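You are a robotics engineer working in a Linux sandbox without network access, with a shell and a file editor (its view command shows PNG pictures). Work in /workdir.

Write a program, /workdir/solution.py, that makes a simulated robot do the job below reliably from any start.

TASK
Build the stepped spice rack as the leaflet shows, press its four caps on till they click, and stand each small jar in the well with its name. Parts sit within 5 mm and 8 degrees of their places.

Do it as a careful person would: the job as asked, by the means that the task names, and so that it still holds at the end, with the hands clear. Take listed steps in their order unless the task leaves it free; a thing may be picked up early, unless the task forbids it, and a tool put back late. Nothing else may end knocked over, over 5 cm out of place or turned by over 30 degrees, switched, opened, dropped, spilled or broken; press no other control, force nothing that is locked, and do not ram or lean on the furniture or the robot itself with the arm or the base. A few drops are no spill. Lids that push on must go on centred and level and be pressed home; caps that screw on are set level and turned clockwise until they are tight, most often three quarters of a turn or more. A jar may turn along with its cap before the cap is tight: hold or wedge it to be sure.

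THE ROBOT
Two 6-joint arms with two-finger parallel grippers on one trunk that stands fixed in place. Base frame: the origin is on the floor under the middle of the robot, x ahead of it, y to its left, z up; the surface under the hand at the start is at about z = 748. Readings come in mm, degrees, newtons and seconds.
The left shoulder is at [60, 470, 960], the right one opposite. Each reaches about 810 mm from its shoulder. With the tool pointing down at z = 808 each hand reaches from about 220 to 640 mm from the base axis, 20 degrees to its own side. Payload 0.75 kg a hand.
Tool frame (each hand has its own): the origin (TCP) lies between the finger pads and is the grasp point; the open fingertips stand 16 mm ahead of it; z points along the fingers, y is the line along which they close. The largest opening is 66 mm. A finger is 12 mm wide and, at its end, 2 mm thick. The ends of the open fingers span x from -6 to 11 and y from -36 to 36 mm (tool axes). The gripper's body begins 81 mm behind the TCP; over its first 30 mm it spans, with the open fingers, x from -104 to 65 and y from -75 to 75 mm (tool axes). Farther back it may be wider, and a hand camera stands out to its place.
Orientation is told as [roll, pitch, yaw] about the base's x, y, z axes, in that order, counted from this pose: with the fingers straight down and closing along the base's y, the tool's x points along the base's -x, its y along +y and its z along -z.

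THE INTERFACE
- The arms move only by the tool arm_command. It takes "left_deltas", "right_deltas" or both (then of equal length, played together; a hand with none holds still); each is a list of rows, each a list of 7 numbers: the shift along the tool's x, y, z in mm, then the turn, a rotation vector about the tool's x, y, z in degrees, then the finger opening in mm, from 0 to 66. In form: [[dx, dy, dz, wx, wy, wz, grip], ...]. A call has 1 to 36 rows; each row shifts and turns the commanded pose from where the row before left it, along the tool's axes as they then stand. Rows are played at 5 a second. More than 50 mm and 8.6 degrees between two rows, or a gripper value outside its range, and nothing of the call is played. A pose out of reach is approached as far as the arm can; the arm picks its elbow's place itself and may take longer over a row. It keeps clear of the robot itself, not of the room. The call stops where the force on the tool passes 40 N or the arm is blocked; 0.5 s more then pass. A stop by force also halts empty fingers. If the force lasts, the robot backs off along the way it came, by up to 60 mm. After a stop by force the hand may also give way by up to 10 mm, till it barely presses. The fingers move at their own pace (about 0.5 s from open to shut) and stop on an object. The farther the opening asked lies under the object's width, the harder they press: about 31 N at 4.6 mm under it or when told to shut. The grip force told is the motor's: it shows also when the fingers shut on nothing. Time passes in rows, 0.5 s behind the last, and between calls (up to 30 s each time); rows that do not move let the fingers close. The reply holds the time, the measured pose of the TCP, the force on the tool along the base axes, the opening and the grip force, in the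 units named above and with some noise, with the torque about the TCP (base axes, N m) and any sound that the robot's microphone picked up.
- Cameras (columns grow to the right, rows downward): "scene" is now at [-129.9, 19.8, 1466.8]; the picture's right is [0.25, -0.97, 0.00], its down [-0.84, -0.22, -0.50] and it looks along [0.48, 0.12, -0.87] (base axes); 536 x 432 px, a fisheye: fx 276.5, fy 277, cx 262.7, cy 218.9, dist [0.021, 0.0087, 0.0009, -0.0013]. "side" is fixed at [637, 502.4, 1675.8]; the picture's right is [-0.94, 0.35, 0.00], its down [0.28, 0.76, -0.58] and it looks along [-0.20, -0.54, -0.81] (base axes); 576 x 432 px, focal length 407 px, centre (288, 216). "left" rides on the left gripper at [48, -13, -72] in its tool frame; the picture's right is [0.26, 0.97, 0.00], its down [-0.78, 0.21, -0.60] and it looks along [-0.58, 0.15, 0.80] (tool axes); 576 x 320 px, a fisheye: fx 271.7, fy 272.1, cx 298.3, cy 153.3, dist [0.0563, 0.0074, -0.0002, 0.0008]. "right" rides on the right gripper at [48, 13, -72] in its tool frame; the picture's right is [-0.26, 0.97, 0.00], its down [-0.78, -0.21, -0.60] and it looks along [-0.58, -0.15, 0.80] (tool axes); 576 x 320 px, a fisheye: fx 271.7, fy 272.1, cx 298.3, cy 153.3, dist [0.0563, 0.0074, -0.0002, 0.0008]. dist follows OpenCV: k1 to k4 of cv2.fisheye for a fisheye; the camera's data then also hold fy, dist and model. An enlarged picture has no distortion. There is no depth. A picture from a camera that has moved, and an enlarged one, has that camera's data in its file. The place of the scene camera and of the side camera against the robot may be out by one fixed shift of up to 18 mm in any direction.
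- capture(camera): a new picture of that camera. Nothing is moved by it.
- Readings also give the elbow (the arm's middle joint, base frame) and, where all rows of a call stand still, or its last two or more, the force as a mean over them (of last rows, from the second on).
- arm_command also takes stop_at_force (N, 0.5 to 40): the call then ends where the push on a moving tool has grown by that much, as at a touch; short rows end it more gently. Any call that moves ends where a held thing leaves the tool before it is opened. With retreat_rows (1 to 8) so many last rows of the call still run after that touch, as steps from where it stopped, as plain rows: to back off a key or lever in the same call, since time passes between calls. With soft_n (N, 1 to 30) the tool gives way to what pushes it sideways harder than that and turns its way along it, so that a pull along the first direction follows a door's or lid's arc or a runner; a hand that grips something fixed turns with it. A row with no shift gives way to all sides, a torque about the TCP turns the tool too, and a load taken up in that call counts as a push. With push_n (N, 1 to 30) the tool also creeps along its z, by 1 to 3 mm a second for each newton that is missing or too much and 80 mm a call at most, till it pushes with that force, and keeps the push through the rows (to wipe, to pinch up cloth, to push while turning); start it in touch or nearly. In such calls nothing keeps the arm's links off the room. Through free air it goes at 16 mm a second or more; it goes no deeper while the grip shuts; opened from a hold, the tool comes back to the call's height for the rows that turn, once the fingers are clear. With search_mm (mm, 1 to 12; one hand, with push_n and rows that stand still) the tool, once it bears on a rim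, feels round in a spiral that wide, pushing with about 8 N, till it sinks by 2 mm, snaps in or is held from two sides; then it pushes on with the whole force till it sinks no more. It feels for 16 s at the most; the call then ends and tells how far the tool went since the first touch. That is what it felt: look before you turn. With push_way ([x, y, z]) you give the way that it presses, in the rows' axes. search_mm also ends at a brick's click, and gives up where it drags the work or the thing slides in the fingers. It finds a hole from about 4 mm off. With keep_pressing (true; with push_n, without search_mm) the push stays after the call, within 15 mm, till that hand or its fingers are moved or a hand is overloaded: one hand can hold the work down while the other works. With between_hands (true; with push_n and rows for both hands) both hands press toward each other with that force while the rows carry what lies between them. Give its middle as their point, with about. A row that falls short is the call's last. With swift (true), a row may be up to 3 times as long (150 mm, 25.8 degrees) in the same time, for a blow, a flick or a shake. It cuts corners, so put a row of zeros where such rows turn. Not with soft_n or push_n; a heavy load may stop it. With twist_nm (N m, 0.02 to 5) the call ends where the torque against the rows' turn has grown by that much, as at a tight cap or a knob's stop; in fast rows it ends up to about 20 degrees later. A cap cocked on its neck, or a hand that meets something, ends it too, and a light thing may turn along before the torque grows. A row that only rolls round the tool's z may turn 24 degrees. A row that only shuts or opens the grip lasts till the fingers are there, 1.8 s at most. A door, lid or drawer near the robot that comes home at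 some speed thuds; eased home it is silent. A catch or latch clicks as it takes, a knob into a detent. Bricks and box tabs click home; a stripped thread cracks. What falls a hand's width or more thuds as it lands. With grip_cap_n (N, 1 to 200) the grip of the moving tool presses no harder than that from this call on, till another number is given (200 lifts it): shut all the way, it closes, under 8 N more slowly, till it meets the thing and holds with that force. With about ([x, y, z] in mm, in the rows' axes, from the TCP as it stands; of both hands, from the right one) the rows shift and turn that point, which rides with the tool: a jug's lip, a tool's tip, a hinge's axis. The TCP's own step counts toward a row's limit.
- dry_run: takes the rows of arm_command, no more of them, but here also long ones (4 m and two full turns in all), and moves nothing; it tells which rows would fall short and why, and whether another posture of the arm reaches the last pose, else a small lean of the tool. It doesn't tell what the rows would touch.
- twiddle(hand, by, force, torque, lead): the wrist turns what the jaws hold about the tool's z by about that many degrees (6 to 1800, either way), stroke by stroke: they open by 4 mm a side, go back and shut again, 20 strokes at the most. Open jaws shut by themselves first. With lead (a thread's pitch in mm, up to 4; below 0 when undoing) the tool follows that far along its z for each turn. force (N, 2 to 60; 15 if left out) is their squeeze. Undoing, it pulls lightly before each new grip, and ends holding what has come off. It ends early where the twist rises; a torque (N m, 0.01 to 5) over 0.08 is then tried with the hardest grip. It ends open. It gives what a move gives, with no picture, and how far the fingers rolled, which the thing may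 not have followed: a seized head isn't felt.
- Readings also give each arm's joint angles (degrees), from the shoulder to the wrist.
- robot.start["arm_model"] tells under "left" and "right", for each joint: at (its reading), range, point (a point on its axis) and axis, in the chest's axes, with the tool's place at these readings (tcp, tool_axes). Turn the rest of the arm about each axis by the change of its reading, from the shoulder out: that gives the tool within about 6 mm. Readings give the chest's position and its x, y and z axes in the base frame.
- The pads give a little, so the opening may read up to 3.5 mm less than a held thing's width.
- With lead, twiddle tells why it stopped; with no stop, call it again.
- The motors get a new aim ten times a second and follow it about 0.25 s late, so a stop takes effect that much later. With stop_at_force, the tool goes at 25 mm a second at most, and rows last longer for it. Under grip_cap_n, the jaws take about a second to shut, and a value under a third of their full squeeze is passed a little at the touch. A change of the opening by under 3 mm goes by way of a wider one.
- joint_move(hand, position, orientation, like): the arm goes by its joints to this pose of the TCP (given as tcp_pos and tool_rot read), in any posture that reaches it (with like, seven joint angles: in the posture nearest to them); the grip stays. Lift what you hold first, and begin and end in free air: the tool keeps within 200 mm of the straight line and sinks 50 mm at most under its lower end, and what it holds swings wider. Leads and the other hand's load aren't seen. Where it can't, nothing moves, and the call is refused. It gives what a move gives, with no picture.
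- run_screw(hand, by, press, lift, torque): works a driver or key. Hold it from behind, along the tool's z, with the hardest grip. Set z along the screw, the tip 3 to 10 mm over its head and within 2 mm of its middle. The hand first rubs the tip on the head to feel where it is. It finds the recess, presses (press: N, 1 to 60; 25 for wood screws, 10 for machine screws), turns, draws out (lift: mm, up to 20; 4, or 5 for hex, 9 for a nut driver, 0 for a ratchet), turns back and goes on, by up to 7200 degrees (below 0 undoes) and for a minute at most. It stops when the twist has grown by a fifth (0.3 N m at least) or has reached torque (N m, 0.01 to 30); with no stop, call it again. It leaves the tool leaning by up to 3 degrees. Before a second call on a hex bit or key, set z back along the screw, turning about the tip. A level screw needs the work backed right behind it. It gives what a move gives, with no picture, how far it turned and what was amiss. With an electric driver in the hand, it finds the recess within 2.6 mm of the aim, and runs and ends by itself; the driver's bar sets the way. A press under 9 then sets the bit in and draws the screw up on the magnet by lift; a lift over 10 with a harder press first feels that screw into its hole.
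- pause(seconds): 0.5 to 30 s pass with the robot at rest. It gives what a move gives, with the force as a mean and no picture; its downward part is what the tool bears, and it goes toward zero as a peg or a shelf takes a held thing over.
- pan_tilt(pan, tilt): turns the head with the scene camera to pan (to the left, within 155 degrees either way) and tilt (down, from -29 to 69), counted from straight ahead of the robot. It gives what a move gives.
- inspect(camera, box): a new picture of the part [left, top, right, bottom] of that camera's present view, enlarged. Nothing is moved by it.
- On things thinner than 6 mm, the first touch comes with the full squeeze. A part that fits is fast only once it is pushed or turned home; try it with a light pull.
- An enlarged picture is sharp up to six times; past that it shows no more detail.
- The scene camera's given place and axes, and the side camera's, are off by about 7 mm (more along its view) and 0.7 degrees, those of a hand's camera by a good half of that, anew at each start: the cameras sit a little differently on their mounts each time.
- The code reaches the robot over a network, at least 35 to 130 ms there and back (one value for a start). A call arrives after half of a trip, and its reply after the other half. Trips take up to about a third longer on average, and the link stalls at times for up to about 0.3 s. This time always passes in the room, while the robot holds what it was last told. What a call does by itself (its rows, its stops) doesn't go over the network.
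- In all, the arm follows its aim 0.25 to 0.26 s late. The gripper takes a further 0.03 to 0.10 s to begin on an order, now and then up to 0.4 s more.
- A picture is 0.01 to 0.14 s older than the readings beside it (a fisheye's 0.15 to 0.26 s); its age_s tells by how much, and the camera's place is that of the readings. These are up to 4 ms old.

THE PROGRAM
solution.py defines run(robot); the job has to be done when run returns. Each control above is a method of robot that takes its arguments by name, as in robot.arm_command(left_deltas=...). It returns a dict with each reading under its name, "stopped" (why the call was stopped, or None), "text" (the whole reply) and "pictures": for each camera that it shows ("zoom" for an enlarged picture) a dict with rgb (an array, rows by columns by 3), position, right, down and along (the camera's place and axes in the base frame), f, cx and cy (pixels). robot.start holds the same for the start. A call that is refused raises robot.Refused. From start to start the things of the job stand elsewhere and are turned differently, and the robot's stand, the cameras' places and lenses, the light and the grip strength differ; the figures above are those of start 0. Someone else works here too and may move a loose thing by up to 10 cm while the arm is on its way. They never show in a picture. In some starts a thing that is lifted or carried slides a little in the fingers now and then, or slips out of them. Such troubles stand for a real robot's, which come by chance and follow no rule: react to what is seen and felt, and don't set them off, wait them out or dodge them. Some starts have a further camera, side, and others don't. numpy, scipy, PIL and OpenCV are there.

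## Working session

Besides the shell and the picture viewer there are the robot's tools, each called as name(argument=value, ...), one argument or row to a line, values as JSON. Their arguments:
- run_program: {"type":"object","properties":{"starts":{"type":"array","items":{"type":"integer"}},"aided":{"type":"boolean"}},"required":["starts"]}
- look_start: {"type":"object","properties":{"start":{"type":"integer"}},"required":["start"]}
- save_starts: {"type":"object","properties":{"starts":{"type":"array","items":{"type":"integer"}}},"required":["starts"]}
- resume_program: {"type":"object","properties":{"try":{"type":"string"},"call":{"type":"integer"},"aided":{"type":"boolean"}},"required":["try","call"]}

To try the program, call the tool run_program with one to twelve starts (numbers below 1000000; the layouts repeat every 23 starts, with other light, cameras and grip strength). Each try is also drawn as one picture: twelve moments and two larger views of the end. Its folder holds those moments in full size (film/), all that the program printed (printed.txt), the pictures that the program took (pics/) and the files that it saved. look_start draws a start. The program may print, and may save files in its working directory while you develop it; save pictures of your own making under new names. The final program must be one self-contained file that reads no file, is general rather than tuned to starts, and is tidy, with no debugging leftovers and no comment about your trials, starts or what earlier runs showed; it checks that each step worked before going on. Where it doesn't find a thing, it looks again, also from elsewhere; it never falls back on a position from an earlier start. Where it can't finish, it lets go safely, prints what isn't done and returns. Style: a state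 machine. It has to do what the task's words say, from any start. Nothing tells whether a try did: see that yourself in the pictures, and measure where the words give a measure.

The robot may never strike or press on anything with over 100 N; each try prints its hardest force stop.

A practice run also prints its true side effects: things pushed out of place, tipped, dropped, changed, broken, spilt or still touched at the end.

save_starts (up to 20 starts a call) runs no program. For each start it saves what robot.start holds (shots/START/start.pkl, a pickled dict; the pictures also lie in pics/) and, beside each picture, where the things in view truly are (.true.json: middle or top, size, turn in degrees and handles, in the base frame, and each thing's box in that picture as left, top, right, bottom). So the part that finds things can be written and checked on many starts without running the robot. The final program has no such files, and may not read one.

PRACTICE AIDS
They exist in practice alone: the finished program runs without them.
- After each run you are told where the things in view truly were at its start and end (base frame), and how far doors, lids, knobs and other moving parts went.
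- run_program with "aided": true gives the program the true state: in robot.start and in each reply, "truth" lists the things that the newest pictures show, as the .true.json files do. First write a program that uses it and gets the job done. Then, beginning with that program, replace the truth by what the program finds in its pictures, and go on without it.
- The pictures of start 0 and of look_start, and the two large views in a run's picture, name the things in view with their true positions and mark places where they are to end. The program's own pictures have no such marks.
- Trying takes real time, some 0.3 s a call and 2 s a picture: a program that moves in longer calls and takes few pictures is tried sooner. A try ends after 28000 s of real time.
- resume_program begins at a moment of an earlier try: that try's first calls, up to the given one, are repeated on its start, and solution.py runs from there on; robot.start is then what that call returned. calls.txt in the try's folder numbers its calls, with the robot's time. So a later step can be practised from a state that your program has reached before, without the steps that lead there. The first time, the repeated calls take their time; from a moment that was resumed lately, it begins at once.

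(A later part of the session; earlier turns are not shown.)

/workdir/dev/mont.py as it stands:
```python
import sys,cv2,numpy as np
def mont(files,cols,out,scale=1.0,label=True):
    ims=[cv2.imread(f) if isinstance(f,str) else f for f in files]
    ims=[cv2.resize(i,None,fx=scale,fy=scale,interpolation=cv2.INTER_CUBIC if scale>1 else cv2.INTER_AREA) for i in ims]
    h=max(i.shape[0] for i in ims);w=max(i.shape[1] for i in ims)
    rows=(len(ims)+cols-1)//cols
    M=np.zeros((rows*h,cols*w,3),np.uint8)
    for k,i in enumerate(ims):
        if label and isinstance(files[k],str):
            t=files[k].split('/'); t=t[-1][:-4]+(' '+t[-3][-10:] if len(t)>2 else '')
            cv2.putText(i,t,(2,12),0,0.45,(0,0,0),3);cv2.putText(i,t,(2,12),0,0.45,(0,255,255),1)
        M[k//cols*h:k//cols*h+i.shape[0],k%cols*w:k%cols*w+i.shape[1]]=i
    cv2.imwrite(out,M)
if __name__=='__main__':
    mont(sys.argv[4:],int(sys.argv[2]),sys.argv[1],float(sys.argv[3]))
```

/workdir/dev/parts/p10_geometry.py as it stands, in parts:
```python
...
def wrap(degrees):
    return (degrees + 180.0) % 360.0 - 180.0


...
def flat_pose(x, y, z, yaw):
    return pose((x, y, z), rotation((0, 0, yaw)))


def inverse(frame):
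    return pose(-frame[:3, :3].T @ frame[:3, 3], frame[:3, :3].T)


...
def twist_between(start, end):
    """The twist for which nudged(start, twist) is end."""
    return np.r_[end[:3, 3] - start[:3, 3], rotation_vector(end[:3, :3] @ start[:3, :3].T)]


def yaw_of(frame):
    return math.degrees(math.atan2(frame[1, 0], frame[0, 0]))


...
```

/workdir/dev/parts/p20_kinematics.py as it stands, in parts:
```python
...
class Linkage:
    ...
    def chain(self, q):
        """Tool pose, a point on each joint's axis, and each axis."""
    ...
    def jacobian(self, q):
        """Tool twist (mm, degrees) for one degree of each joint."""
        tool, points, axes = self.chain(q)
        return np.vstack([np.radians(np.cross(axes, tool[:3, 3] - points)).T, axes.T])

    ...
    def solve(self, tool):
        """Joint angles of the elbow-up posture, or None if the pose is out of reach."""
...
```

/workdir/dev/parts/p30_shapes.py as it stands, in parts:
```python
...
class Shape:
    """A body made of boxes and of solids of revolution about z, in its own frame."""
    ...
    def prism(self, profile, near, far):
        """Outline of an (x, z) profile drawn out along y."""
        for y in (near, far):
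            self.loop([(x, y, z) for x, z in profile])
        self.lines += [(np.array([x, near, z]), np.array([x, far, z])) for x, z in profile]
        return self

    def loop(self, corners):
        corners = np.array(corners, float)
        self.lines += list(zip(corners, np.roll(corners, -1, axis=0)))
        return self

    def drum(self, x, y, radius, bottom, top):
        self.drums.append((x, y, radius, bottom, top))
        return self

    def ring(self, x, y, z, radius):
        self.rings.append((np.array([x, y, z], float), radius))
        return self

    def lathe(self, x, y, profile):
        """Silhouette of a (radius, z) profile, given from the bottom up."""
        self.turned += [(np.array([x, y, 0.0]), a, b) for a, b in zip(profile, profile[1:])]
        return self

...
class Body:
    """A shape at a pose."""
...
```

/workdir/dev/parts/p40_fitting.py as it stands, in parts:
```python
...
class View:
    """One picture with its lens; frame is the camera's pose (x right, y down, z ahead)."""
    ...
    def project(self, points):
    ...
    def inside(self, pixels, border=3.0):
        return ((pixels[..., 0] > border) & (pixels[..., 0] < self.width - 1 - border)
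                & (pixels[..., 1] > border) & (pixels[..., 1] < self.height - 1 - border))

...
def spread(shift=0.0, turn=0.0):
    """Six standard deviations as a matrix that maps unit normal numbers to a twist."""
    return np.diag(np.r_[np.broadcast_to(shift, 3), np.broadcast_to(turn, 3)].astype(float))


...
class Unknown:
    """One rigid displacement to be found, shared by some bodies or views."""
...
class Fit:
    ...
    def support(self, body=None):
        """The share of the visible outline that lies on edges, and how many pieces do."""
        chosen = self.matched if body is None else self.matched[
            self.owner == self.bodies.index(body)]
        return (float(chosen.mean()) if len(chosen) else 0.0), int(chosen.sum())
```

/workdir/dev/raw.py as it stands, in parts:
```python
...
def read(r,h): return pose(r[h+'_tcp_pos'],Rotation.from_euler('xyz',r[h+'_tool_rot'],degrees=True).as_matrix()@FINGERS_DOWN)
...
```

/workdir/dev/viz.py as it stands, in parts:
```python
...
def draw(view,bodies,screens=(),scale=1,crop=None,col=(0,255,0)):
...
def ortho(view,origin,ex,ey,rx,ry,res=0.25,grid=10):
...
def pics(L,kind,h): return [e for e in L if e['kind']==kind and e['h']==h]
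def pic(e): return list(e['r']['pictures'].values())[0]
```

View /workdir/v/a.png

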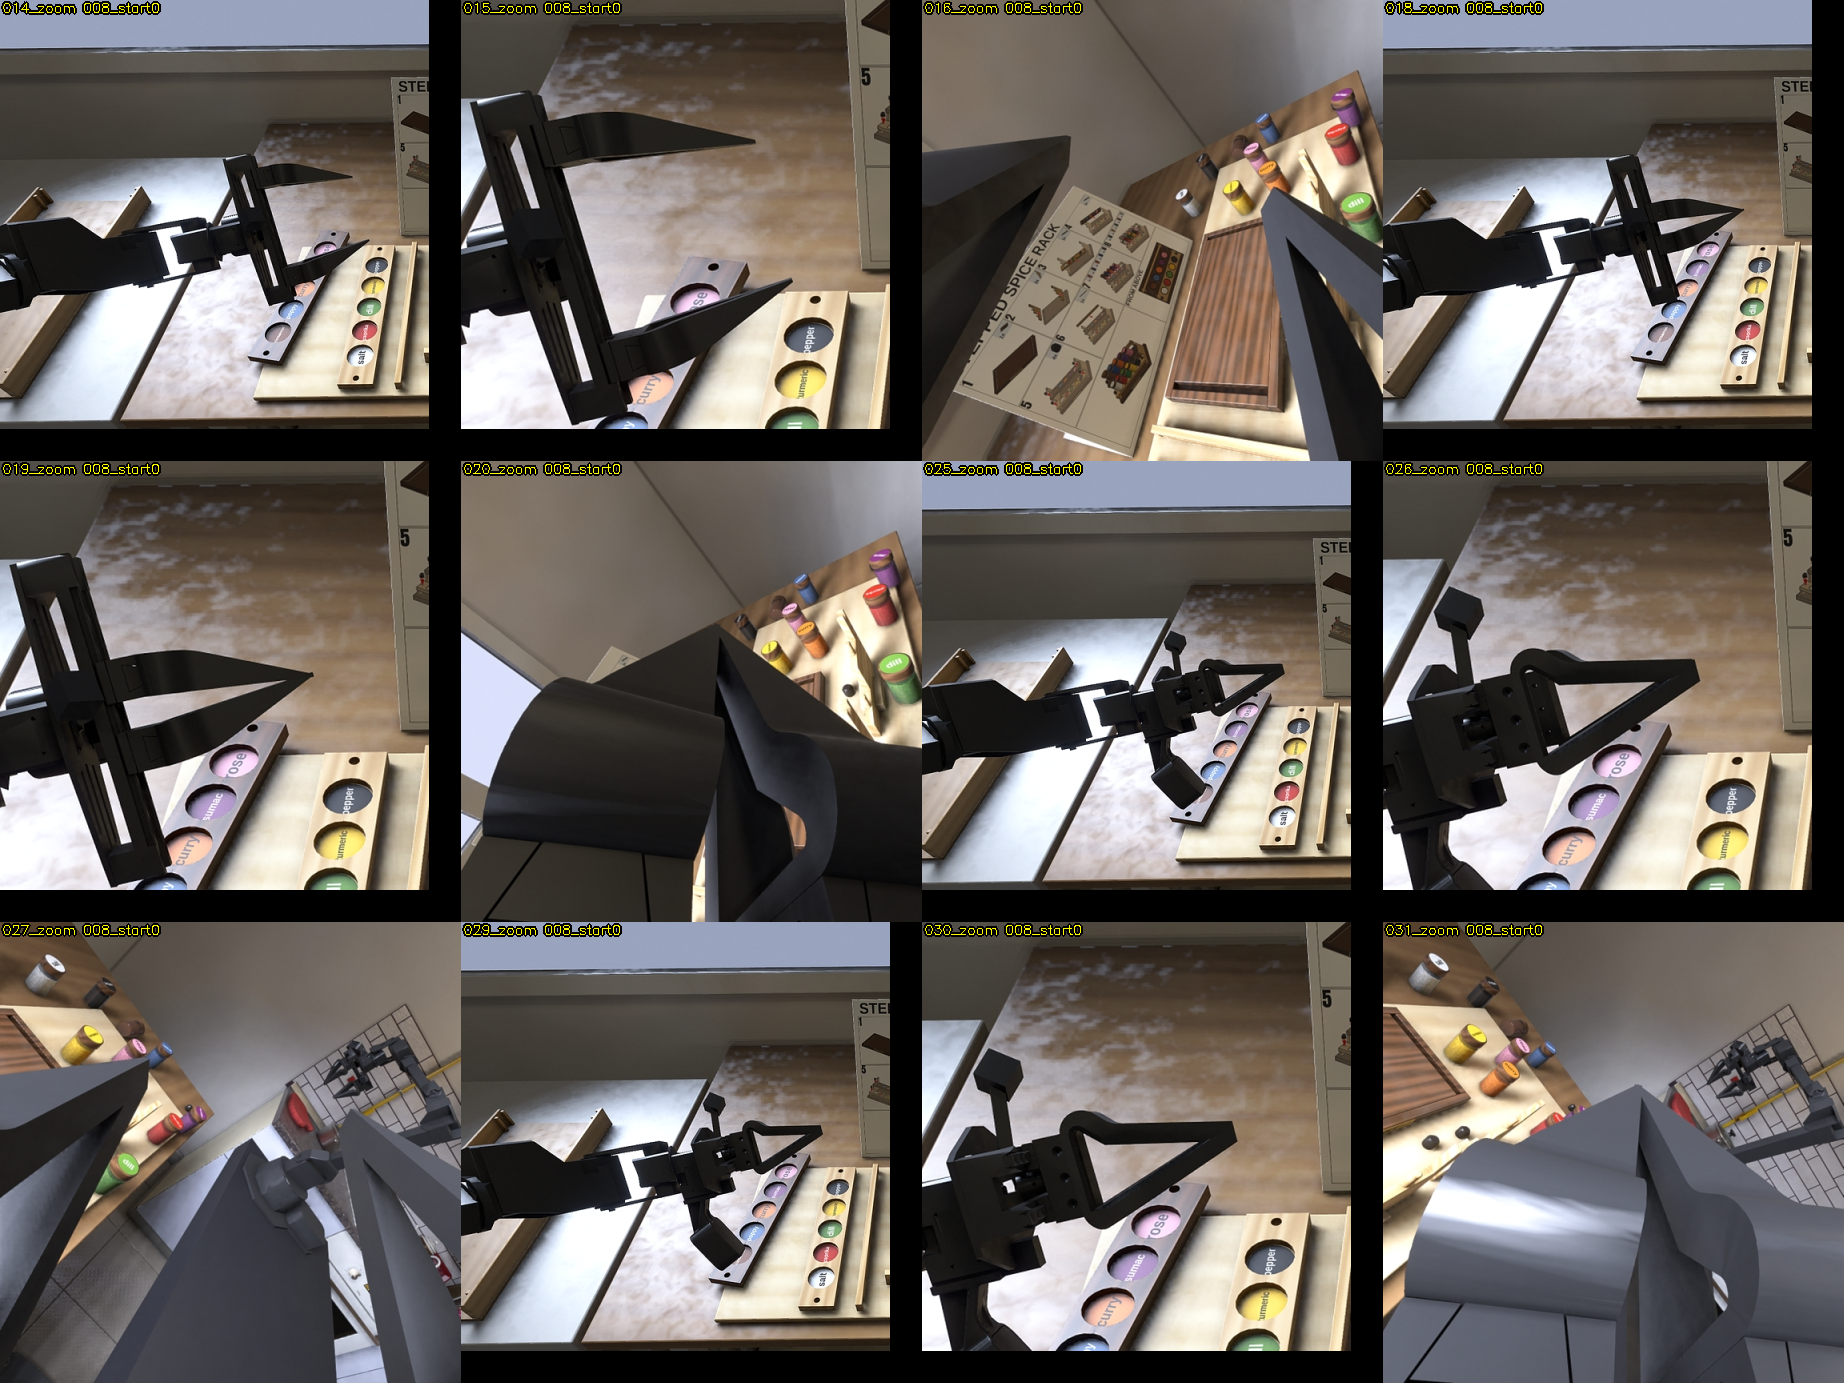

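View /workdir/v/b.png

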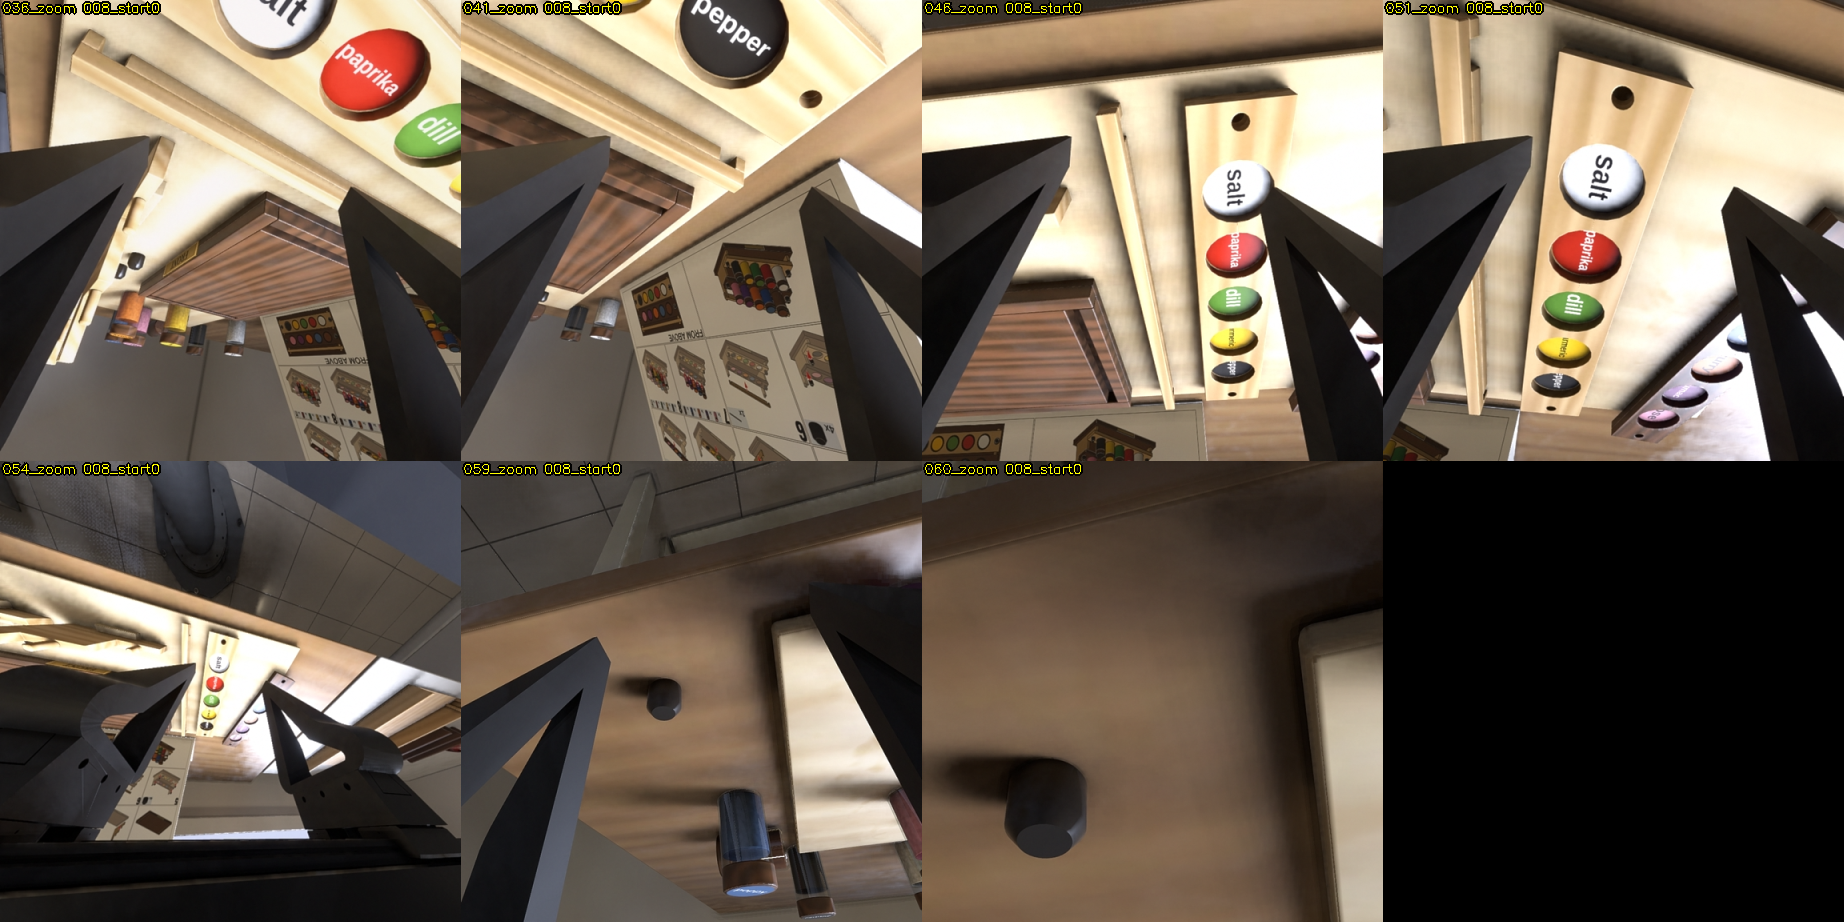

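```bash
cd /workdir; cat > dev/kitparam.py <<'E'
from viz import *
PAR=dict(gx=75.8,gi=139.2,go=150.8,low=30,mid=78,step=-10,tow=52,n0=58,n1=69,nz=115,p0=-41,p1=21.5,pr=4,ph=24,hr=4.8,wr=21.5,ws=51,hy=145,ri=139.2,ro=150.8,rz=10,
 hl=30,hw=13,hh=12,bx0=-235,bx1=90,by0=-400,by1=480,jr=20,jl=56,jlab=17,jb=20,cr=9,ch=18,ct=6,cz=14)
def kit(p):
    g=type('P',(),p); K={}
    s=Shape().box((-88,-162,0),(88,162,20))
    for k in (1,-1): s.loop([(-g.gx,k*g.gi,20),(g.gx,k*g.gi,20),(g.gx,k*g.go,20),(-g.gx,k*g.go,20)])
    K['plinth']=s
    s=Shape().prism([(-75,0),(75,0),(75,125),(g.n1,125),(g.n1,g.nz),(g.n0,g.nz),(g.n0,125),(g.tow,125),(g.tow,g.mid),(g.step,g.mid),(g.step,g.low),(-75,g.low)],-5,5)
    for a,b,t in [(-75,75,g.low),(g.step,75,g.mid),(g.tow,75,g.nz),(g.tow,g.n0,125),(g.n1,75,125)]: s.box((a,-5,0),(b,5,t),False)
    for x,z in [(g.p0,g.low),(g.p1,g.mid)]: s.drum(x,0,g.pr,z,z+g.ph-2).lathe(x,0,[(g.pr,z),(g.pr,z+g.ph-4),(g.pr*.7,z+g.ph-1.2)])
    K['side']=s
    s=Shape().box((-28,-156,0),(28,156,14))
    for k in range(-2,3): s.ring(0,k*g.ws,14,g.wr)
    for k in (1,-1): s.ring(0,k*g.hy,14,g.hr)
    K['shelf']=s
    K['rail']=s=Shape()
    s.box((-5,-158,g.rz),(5,158,20),False).box((-5,-g.ri,0),(5,g.ri,20),False).box((-5,g.ro,0),(5,158,20),False).box((-5,-158,0),(5,-g.ro,20),False)
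    pr=[(-158,0),(-g.ro,0),(-g.ro,g.rz),(-g.ri,g.rz),(-g.ri,0),(g.ri,0),(g.ri,g.rz),(g.ro,g.rz),(g.ro,0),(158,0),(158,20),(-158,20)]
    for x in (-5,5): s.loop([(x,y,z) for y,z in pr])
    s.lines+=[(np.array([-5.,y,z]),np.array([5.,y,z])) for y,z in pr]
    K['holder']=Shape().box((-g.hl,5.5,0),(g.hl,g.hw,g.hh)).box((-g.hl,-g.hw,0),(g.hl,-5.5,g.hh))
    K['board']=Shape().box((g.bx0,g.by0,-12),(g.bx1,g.by1,0))
    K['jar']=Shape().drum(0,0,g.jb,0,g.jl).drum(0,0,g.jr,g.jl,70).ring(0,0,70,g.jr).ring(0,0,70,g.jlab).ring(0,0,g.jl,g.jr).ring(0,0,0,g.jb).lathe(0,0,[(g.jb,0),(g.jb,g.jl-5)]).lathe(0,0,[(g.jr,g.jl),(g.jr,70)])
    K['cap']=Shape().drum(0,0,g.cr,0,g.cz).drum(0,0,g.ct,0,g.ch).ring(0,0,g.ch,g.ct).ring(0,0,0,g.cr).lathe(0,0,[(g.cr,0),(g.cr,g.cz),(g.ct,g.ch)])
    return K
def truth(r):
    t=r['truth']; return t['things'] if isinstance(t,dict) else t
def world(L,K):
    T={}
    for e in L:
        if 'truth' in e['r']:
            for t in truth(e['r']): T[(t['name'],round(t['centre'][1]/20))]=t
    B=[]
    for t in T.values():
        n=t['name'];x,y,z=t['centre']
        if t['tilt']: continue
        if 'plinth' in n: B+=[Body(K['plinth'],flat_pose(x,y,760,t['yaw']+90),'plinth'),Body(K['board'],flat_pose(x,y,760,0),'board')]
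        elif 'side' in n: B+=[Body(K['side'],flat_pose(x,y,760,t['yaw']+90),'side'),Body(K['holder'],flat_pose(x,y,760,90),'holder')]
        elif 'shelf' in n: B.append(Body(K['shelf'],flat_pose(x,y,760,t['yaw']+90),'shelf'))
        elif 'rail' in n: B.append(Body(K['rail'],flat_pose(x,y,760,t['yaw']+90),'rail'))
        else: B.append(Body(K['jar'],flat_pose(x,y,z-35,0),'jar'))
    return B
E
cat > dev/t4.py <<'E'
import sys; sys.path.insert(0,'/workdir/dev')
from kitparam import *
L=pickle.load(open(f'/workdir/runs/007_start22/log.pkl','rb'))
cam=pickle.load(open('/workdir/dev/cam22.pkl','rb'))
V=[View(pic(e),cam) for e in pics(L,'zoom','scene')]
a=np.maximum.reduce([ortho(v,(550,40,760),(0,-1,0),(1,0,0),(-560,600),(-300,330),.7,20)*v.inside(v.project(np.array([550,40,760])+np.arange(-560,600,.7)[None,:,None]*np.array([0,-1,0])+np.arange(330,-300,-.7)[:,None,None]*np.array([1,0,0])))[...,None] for v in V[:3]])
B=world(L,kit(PAR))
b=np.hstack([draw(V[6],B,scale=2,crop=(0,100,400,450)),draw(V[2],B,scale=2,crop=(50,100,450,450))])
cv2.imwrite('/workdir/v/a.png',np.vstack([a[:,:1600],b]))
E
python3 dev/t4.py
```

```text
(no output)
```

View /workdir/v/a.png

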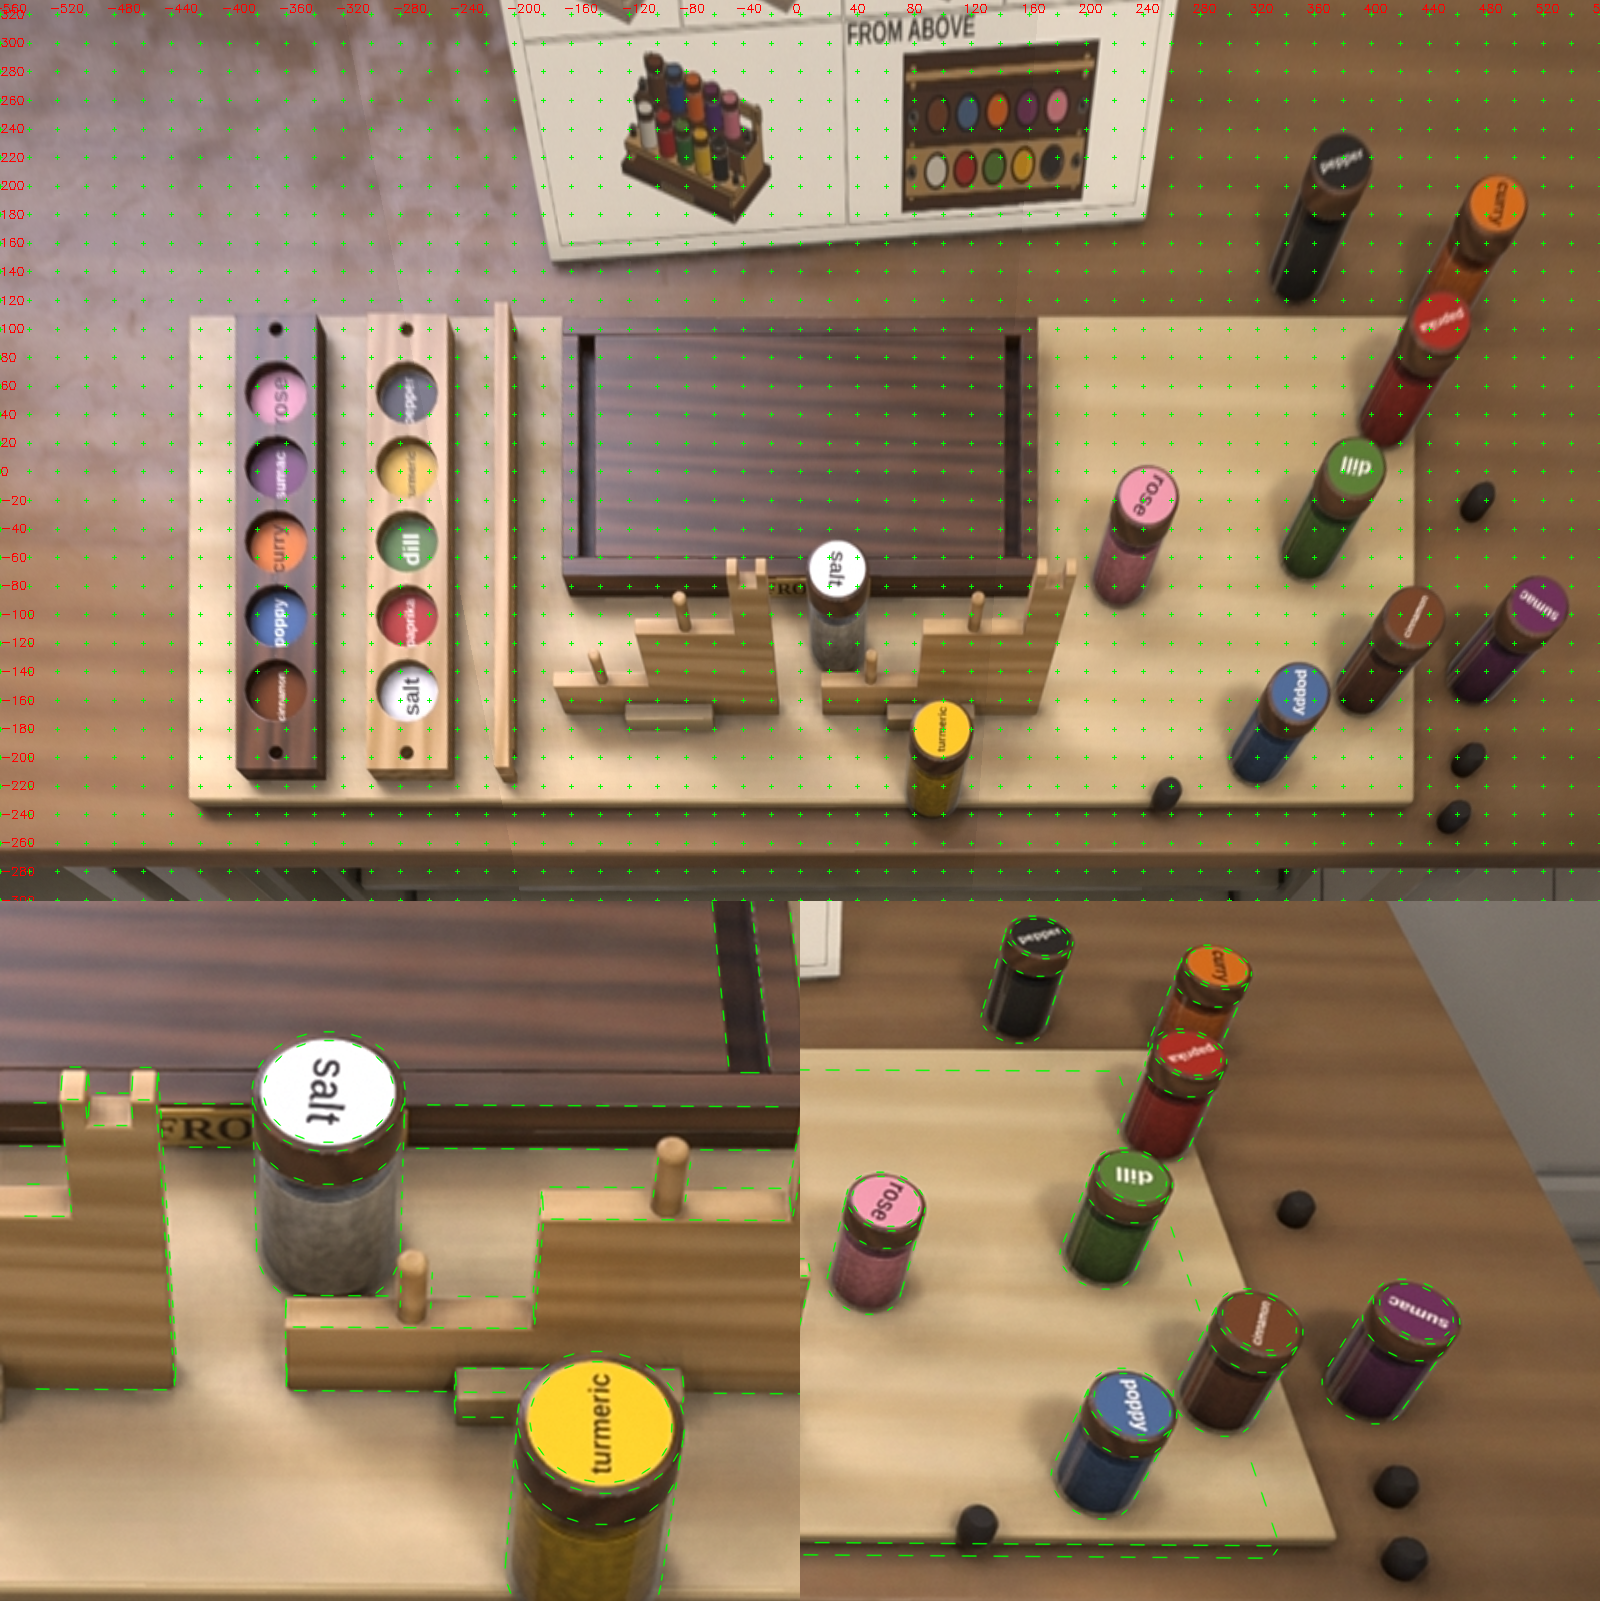

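```bash
cd /workdir; sed -i 's/bx0=-235,bx1=90,by0=-400,by1=480/bx0=-230,bx1=110,by0=-428,by1=428/; s/jlab=17/jlab=18/; s/jb=20,/jb=19.5,/' dev/kitparam.py; cat > dev/t5.py <<'E'
import sys; sys.path.insert(0,'/workdir/dev')
from kitparam import *
def crude(h):
    m=np.zeros((576,576),np.uint8)
    for P in ([(0,140),(195,130),(195,215),(0,560)],[(410,230),(435,195),(576,290),(576,576),(470,576)]):
        cv2.fillPoly(m,[np.array(P)],1)
    return (m if h=='left' else m[:,::-1])>0
out={}
for run in ['007_start0','007_start22','007_start13']:
  L=pickle.load(open(f'/workdir/runs/{run}/log.pkl','rb')); B=world(L,kit(PAR))
  S=[b for b in B if b.name in('plinth','side','shelf','rail') and abs(wrap(yaw_of(b.frame)*4))<1]
  V=[View(pic(e)) for e in pics(L,'zoom','scene')]
  U=Unknown(V,spread(12,.7)); F=Fit(V,S,[U],[b for b in B if b not in S]).run(); print(run,U.twist,F.support())
  out[run,'scene']=[(v,) for v in V]
  for h in HANDS:
    res=[]
    for e in pics(L,'zoom',h):
        v=View(pic(e)); v.blind=crude(h); T=read(e['state'],h); t=time.time()
        S2=S+[b for b in B if b.name=='jar']
        U=Unknown(v,spread(9,3),T[:3,3]-60*T[:3,2]); F=Fit([v],S2,[U],[b for b in B if b not in S2]).run(4000)
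        s=F.support()
        tw=twist_between(T,v.frame@inverse(v.told)@T)
        if run=='007_start22': print(h,tw,'%.2f %d'%s,'%.1f'%(time.time()-t),LK[h].solve(T).round(0))
        if s[0]>.6 and s[1]>60: res.append((v,T,e))
    out[run,h]=res; print(h,len(res))
pickle.dump(out,open('/workdir/dev/views.pkl','wb'))
E
python3 dev/t5.py
```

```text
007_start0 [16.38  2.91 -7.28  0.17  0.19 -0.81] (0.8111152835148329, 2160)
left 21
right 20
007_start22 [19.93 10.26 -1.63  0.35  0.04  0.57] (0.9330615018688413, 2746)
left [ 2.36  2.36  0.85 -1.91  2.96  0.27] 0.97 332 0.2 [ 26.  14.  97.   1.  67. -13.]
left [ 2.15  2.62  0.54 -1.91  3.01  0.28] 0.95 321 0.1 [ 26.  14.  96.   0.  67. -12.]
left [ 2.38  0.01  2.37 -2.    3.22  0.07] 0.88 502 0.3 [ 23.  18.  94.   7.  65. -58.]
left [ 2.1  -1.13  5.33 -2.1   3.22 -0.6 ] 0.89 481 0.5 [ 21.  26.  79.  15.  77. -94.]
left [ 2.38 -1.09  5.32 -2.11  3.19 -0.58] 0.90 472 0.3 [ 21.  26.  79.  16.  78. -93.]
left [ 3.96  6.23  1.27 -1.34  3.42 -0.45] 0.93 190 0.2 [40. 32. 61. -1. 81.  5.]
left [ 3.97  9.17  2.3  -0.45  3.37  0.05] 0.91 244 0.4 [55. 28. 75. -2. 77. 49.]
left [ 4.08  8.96  2.09 -0.42  3.35  0.08] 0.91 241 0.2 [55. 27. 76. -3. 76. 49.]
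left [-1.86 15.63  4.53 -1.2   2.01  0.14] 0.84 171 0.1 [ 57.  24.  78. -26.  66.  66.]
left [ 3.98  3.37  2.26 -1.22  3.72 -0.86] 0.88 365 1.3 [ 39.  33.  59.   5.  83. -40.]
left [ 3.99  3.27  2.49 -1.21  3.73 -0.9 ] 0.88 363 0.4 [ 39.  33.  57.   4.  84. -41.]
left [ 1.98  2.11  1.34 -1.6   3.5   0.61] 0.94 391 0.5 [ 33.   7. 109.  -2.  70. -21.]
left [ 4.31  1.13  4.64 -1.69  3.37 -0.41] 0.89 410 0.4 [ 29.  24.  87.  16.  61. -60.]
left [ 4.08  1.28  3.99 -1.73  3.27 -0.42] 0.90 368 0.2 [ 29.  24.  86.  16.  60. -58.]
left [ 4.27 10.13  0.07 -0.05  3.05  0.88] 0.93 290 0.2 [ 53.  12. 103. -13.  56.  51.]
left [ 3.12  8.13  2.44 -0.59  3.3   0.05] 0.97 295 0.2 [52. 17. 87. -0. 77. 51.]
left [ 3.14  8.01  2.25 -0.58  3.3  -0.01] 0.96 302 0.2 [51. 18. 86.  1. 78. 51.]
left [ 1.73  1.01  1.67 -1.82  3.6  -0.01] 0.90 427 0.4 [ 27.  31.  71.  -2.  81. -58.]
left [ 4.35  5.73  0.14 -0.91  3.27  0.07] 0.89 265 0.2 [42. 17. 89. -0. 59.  1.]
left [ 4.17  5.54  0.3  -0.93  3.26 -0.01] 0.88 263 0.2 [42. 16. 89.  1. 60.  0.]
left [-0.1   3.63  5.8  -3.26  2.21 -1.47] 0.55 195 0.3 [ 26.  46.  46.  27.  93. -99.]
left 20
right [-0.17  8.23 -1.22  0.54 -3.15  1.03] 0.87 201 0.2 [53. 24. 78. -3. 63. 10.]
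right [-0.17  8.74 -1.73  0.4  -3.21  1.06] 0.83 220 0.2 [53. 25. 79. -2. 63. 10.]
right [-3.08 10.24  1.56  0.52 -2.55  2.3 ] 0.85 213 0.2 [ 54.   7. 111. -20.  41.  40.]
right [ 0.56  8.66 -5.36  0.25 -3.65  0.9 ] 0.84 446 0.6 [ 49.  33.  65.  -0.  85. -16.]
right [ 0.18  8.71 -5.93  0.17 -3.64  0.83] 0.83 454 1.1 [ 50.  33.  64.  -0.  86. -18.]
right [ 0.46  8.68 -5.85  0.1  -3.55  0.54] 0.87 381 0.2 [ 49.  43.  46.  -1.  97. -17.]
right [-2.17  7.88  1.71  0.8  -2.76  1.57] 0.87 103 0.1 [ 55.  42.  54. -13.  70.  43.]
right [-2.01  7.64  1.5   0.82 -2.77  1.61] 0.86 107 0.1 [ 56.  43.  54. -14.  71.  43.]
right [ 0.58  8.94 -0.87 -0.21 -3.61  0.43] 0.84 283 0.2 [ 43.  19.  93.  15.  47. -33.]
right [-0.2   8.22 -1.4  -0.49 -3.57 -0.29] 0.91 270 0.2 [ 41.  36.  59.  16.  67. -44.]
right [-0.24  8.46 -1.49 -0.49 -3.57 -0.23] 0.89 280 0.2 [ 41.  38.  57.  16.  69. -44.]
right [-0.56  8.78 -4.51 -0.46 -4.05  0.45] 0.79 424 1.0 [ 37.  27.  67.   5.  86. -72.]
right [-0.82  7.75 -4.47 -1.   -3.8  -0.3 ] 0.79 386 0.4 [ 34.  30.  70.  22.  73. -75.]
right [-1.12  7.86 -5.09 -1.1  -3.85 -0.27] 0.79 390 0.4 [ 32.  31.  71.  23.  74. -76.]
right [-5.16  5.65  9.68  2.51 -1.55  2.46] 0.50 87 0.1 [ 61.  42.  57. -21.  68.  58.]
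right [-1.26  7.92 -3.57 -0.67 -3.94  0.65] 0.84 314 0.2 [  30.   46.   44.    0.   91. -115.]
right [-1.19  7.99 -3.69 -0.75 -3.94  0.61] 0.86 326 0.2 [  28.   47.   42.    0.   92. -116.]
right [-0.19  8.61 -2.74  0.71 -3.1   1.08] 0.82 347 0.3 [57. 19. 85. -2. 68.  9.]
right [-1.1   8.33 -5.42 -1.22 -3.64 -0.85] 0.74 314 0.4 [ 28.  37.  53.  26.  88. -85.]
right [-1.21  8.47 -5.66 -1.26 -3.62 -0.88] 0.74 317 0.3 [ 27.  39.  51.  27.  90. -83.]
right [-1.83  8.03 -1.46  0.78 -2.6   1.7 ] 0.83 223 0.2 [ 60.  32.  72. -16.  68.  61.]
right 20
007_start13 [ -0.89 -12.22   6.72  -0.27   0.11  -0.05] (0.9508141112618724, 2803)
left 21
right 21
```

```bash
cd /workdir; cat > dev/t6.py <<'E'
import sys; sys.path.insert(0,'/workdir/dev')
from kitparam import *
out=pickle.load(open('/workdir/dev/views.pkl','rb'))
def grav(lk,q):
    T,P,A=lk.chain(q)
    masses=[(0.8,(P[1]+P[2])/2,2),(0.7,P[2]*.45+P[3]*.55,3),(0.9,T[:3,3]-120*T[:3,2]-10*T[:3,0],6)]
    g=np.zeros(6)
    for m,c,n in masses:
        for j in range(n): g[j]+=np.cross(c-P[j],[0,0,-9.81*m])@A[j]/1000
    return g
def feats(lk,T,e,h,terms,prev=None):
    q=lk.solve(T); J=lk.jacobian(q); F=[J]; S=[np.ones(6)*3]
    R=T[:3,:3]; F.append(np.kron(np.eye(2),R)); S.append([4,4,4,.6,.6,.6])
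    if 'base' in terms:
        r=T[:3,3]-lk.shoulder; B=np.eye(6); B[:3,3:]=np.radians(np.cross(np.eye(3),r)).T; F.append(B); S.append([2,2,2,.3,.3,.3])
    if 'grav' in terms: F.append((J*grav(lk,q))[:,1:]); S.append([.3,.3,1,1,1])
    if 'sgrav' in terms: F.append((J*np.tanh(grav(lk,q)/.05))[:,3:5]); S.append([.5,.5])
    if 'lin' in terms: F.append(J*(q-[40,25,80,0,70,0])/57.3); S.append(np.ones(6)*1)
    if 'back' in terms:
        d=lk.solve(e['cmd'][h])-q; F.append(J*np.clip((d-[0,-.9,-.6,0,0,0])/[.1,.55,.35,.15,.1,.15],-1,1)); S.append(np.ones(6)*.3)
    return np.hstack(F),np.concatenate(S)
W=np.array([1,1,1,3,3,3])/.4
for terms in [[],['grav'],['grav','base'],['grav','lin'],['grav','back'],['grav','sgrav'],['grav','lin','back','base']]:
  print(terms); A_=[]
  for (run,h),res in out.items():
    if h=='scene': continue
    H=np.array([twist_between(inverse(res[0][1])@res[0][0].told,inverse(T)@v.told) for v,T,e in res])
    X=[];Y=[]
    for v,T,e in res:
        f,S=feats(LK[h],T,e,h,terms); X.append(f*S*W[:,None]); Y.append(twist_between(T,v.frame@inverse(v.told)@T)*W)
    X=np.array(X);Y=np.array(Y); w=np.ones(len(X))
    for it in range(6):
        A=(X*w[:,None,None]).reshape(-1,X.shape[2]); c=np.linalg.solve(A.T@A+np.eye(A.shape[1]),A.T@(Y*w[:,None]).ravel())
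        r=Y-X@c; w=1/np.sqrt(1+(r**2).mean(1)/9)
    r=r/W; ok=w>.6; A_.append(r[ok])
    if len(terms) in(1,4): print('  ',run,h,ok.sum(),r[ok].std(0),'\n      ',(c*S))
  print('  all',np.vstack(A_).std(0), 'H std',H.std(0))
E
python3 dev/t6.py
```

```text
[]
  all [0.64 0.62 0.63 0.11 0.13 0.09] H std [0.59 0.4  0.16 0.05 0.02 0.03]
['grav']
   007_start0 left 21 [0.47 0.34 0.39 0.08 0.1  0.07] 
       [-0.22  0.81 -0.33  0.3   0.98 -0.81  2.15 -0.78 -1.95 -0.22  0.31  0.03 -0.04 -0.07 -0.47 -0.16  0.06]
   007_start0 right 16 [0.38 0.41 0.39 0.11 0.13 0.09] 
       [-0.17  0.57 -0.86  0.24  0.67 -1.49 -2.78  0.81  1.   -0.12 -0.25 -0.06 -0.04  0.19 -0.14 -0.41 -0.02]
   007_start22 left 19 [0.47 0.66 0.46 0.08 0.16 0.04] 
       [-1.42  1.39 -1.09  2.74  2.25 -1.96 -3.9   3.95 -3.01  0.7  -0.24  0.08 -0.1   0.07 -0.03 -0.07  0.01]
   007_start22 right 20 [0.8  1.27 0.73 0.21 0.16 0.09] 
       [ 1.29 -1.42  1.46 -1.98 -3.22  0.59 -2.84 -0.04  3.89  0.66  0.21  0.02  0.04  0.11  1.39 -0.49 -0.02]
   007_start13 left 21 [0.51 0.45 0.62 0.06 0.1  0.07] 
       [-0.15 -0.42  0.39  1.24  0.13  1.33 -2.23  0.17  7.57  0.48  0.22 -0.05  0.03 -0.18  0.14 -0.16  0.03]
   007_start13 right 20 [0.54 0.59 0.43 0.15 0.15 0.08] 
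       [-0.64 -1.11  1.35  2.39 -0.71 -0.54 -0.83  1.24 -0.89 -0.03  0.08 -0.02  0.05 -0.15  0.72 -0.11  0.02]
  all [0.57 0.7  0.53 0.13 0.14 0.07] H std [0.59 0.4  0.16 0.05 0.02 0.03]
['grav', 'base']
  all [0.34 0.37 0.36 0.09 0.1  0.07] H std [0.59 0.4  0.16 0.05 0.02 0.03]
['grav', 'lin']
  all [0.48 0.48 0.49 0.12 0.13 0.09] H std [0.59 0.4  0.16 0.05 0.02 0.03]
['grav', 'back']
  all [0.54 0.66 0.54 0.13 0.14 0.08] H std [0.59 0.4  0.16 0.05 0.02 0.03]
['grav', 'sgrav']
  all [0.54 0.7  0.53 0.12 0.15 0.07] H std [0.59 0.4  0.16 0.05 0.02 0.03]
['grav', 'lin', 'back', 'base']
   007_start0 left 21 [0.25 0.19 0.15 0.08 0.06 0.05] 
       [-0.16  0.3   0.2   0.48  0.98 -0.8   3.08 -0.8  -1.16 -0.16  0.18  0.03  2.21 -1.09  0.08  0.37  0.08  0.   -0.07 -0.09 -0.08 -0.44 -0.01 -0.31 -0.03 -0.26 -0.06 -0.23 -0.09  0.01 -0.01 -0.01 -0.01
 -0.   -0.  ]
   007_start0 right 16 [0.36 0.27 0.47 0.1  0.13 0.09] 
       [-0.04  0.2  -0.94  0.33  0.66 -1.38 -2.71  1.15 -1.02 -0.09 -0.26 -0.06 -0.71 -2.41 -1.25 -0.09 -0.01 -0.    0.06  0.08  0.38 -0.26 -0.01 -0.56 -0.79  0.08  0.52  0.12 -0.1  -0.02 -0.   -0.02 -0.03
 -0.02 -0.04]
   007_start22 left 19 [0.24 0.27 0.35 0.04 0.1  0.04] 
       [-0.95 -0.42  0.18  2.66  2.1  -1.52 -2.49  2.6  -1.4   0.54 -0.29  0.06  7.1   0.09  0.28 -0.    0.29  0.01 -0.    0.03  0.36 -0.39  0.01  0.   -0.33 -0.19  0.21 -0.11  0.02  0.   -0.01  0.01 -0.01
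 -0.01  0.  ]
   007_start22 right 20 [0.36 0.39 0.38 0.09 0.06 0.07] 
       [ 0.77  0.8   1.73 -1.9  -3.17  0.21 -2.67 -2.15  2.19  0.27  0.4   0.01 -7.47  0.88 -1.21 -0.28 -0.18  0.01 -0.16 -0.27  0.63  0.12  0.02  0.12  0.02 -0.7   0.48 -0.33  0.07  0.03  0.02  0.01 -0.03
  0.02 -0.04]
   007_start13 left 21 [0.37 0.3  0.38 0.06 0.11 0.06] 
       [-0.39  0.18 -0.22  1.    0.09  1.15 -2.54  0.9   7.33  0.42  0.18 -0.05 -2.72 -1.68  0.62 -0.1   0.34  0.   -0.06 -0.03  0.06 -0.29  0.02  0.06  0.18 -0.17 -0.13 -0.17  0.02  0.   -0.01  0.01  0.02
  0.   -0.02]
   007_start13 right 20 [0.34 0.36 0.27 0.12 0.11 0.07] 
       [-0.7  -0.06  0.63  2.35 -0.75 -0.61 -1.44  1.38 -1.46 -0.06  0.17 -0.02 -2.99 -2.13  1.04  0.02 -0.04 -0.01 -0.   -0.15 -0.01  0.42 -0.04  0.03 -0.08  0.02 -0.14  0.14 -0.01 -0.01  0.    0.01 -0.01
 -0.06 -0.01]
  all [0.32 0.31 0.35 0.09 0.1  0.06] H std [0.59 0.4  0.16 0.05 0.02 0.03]
```

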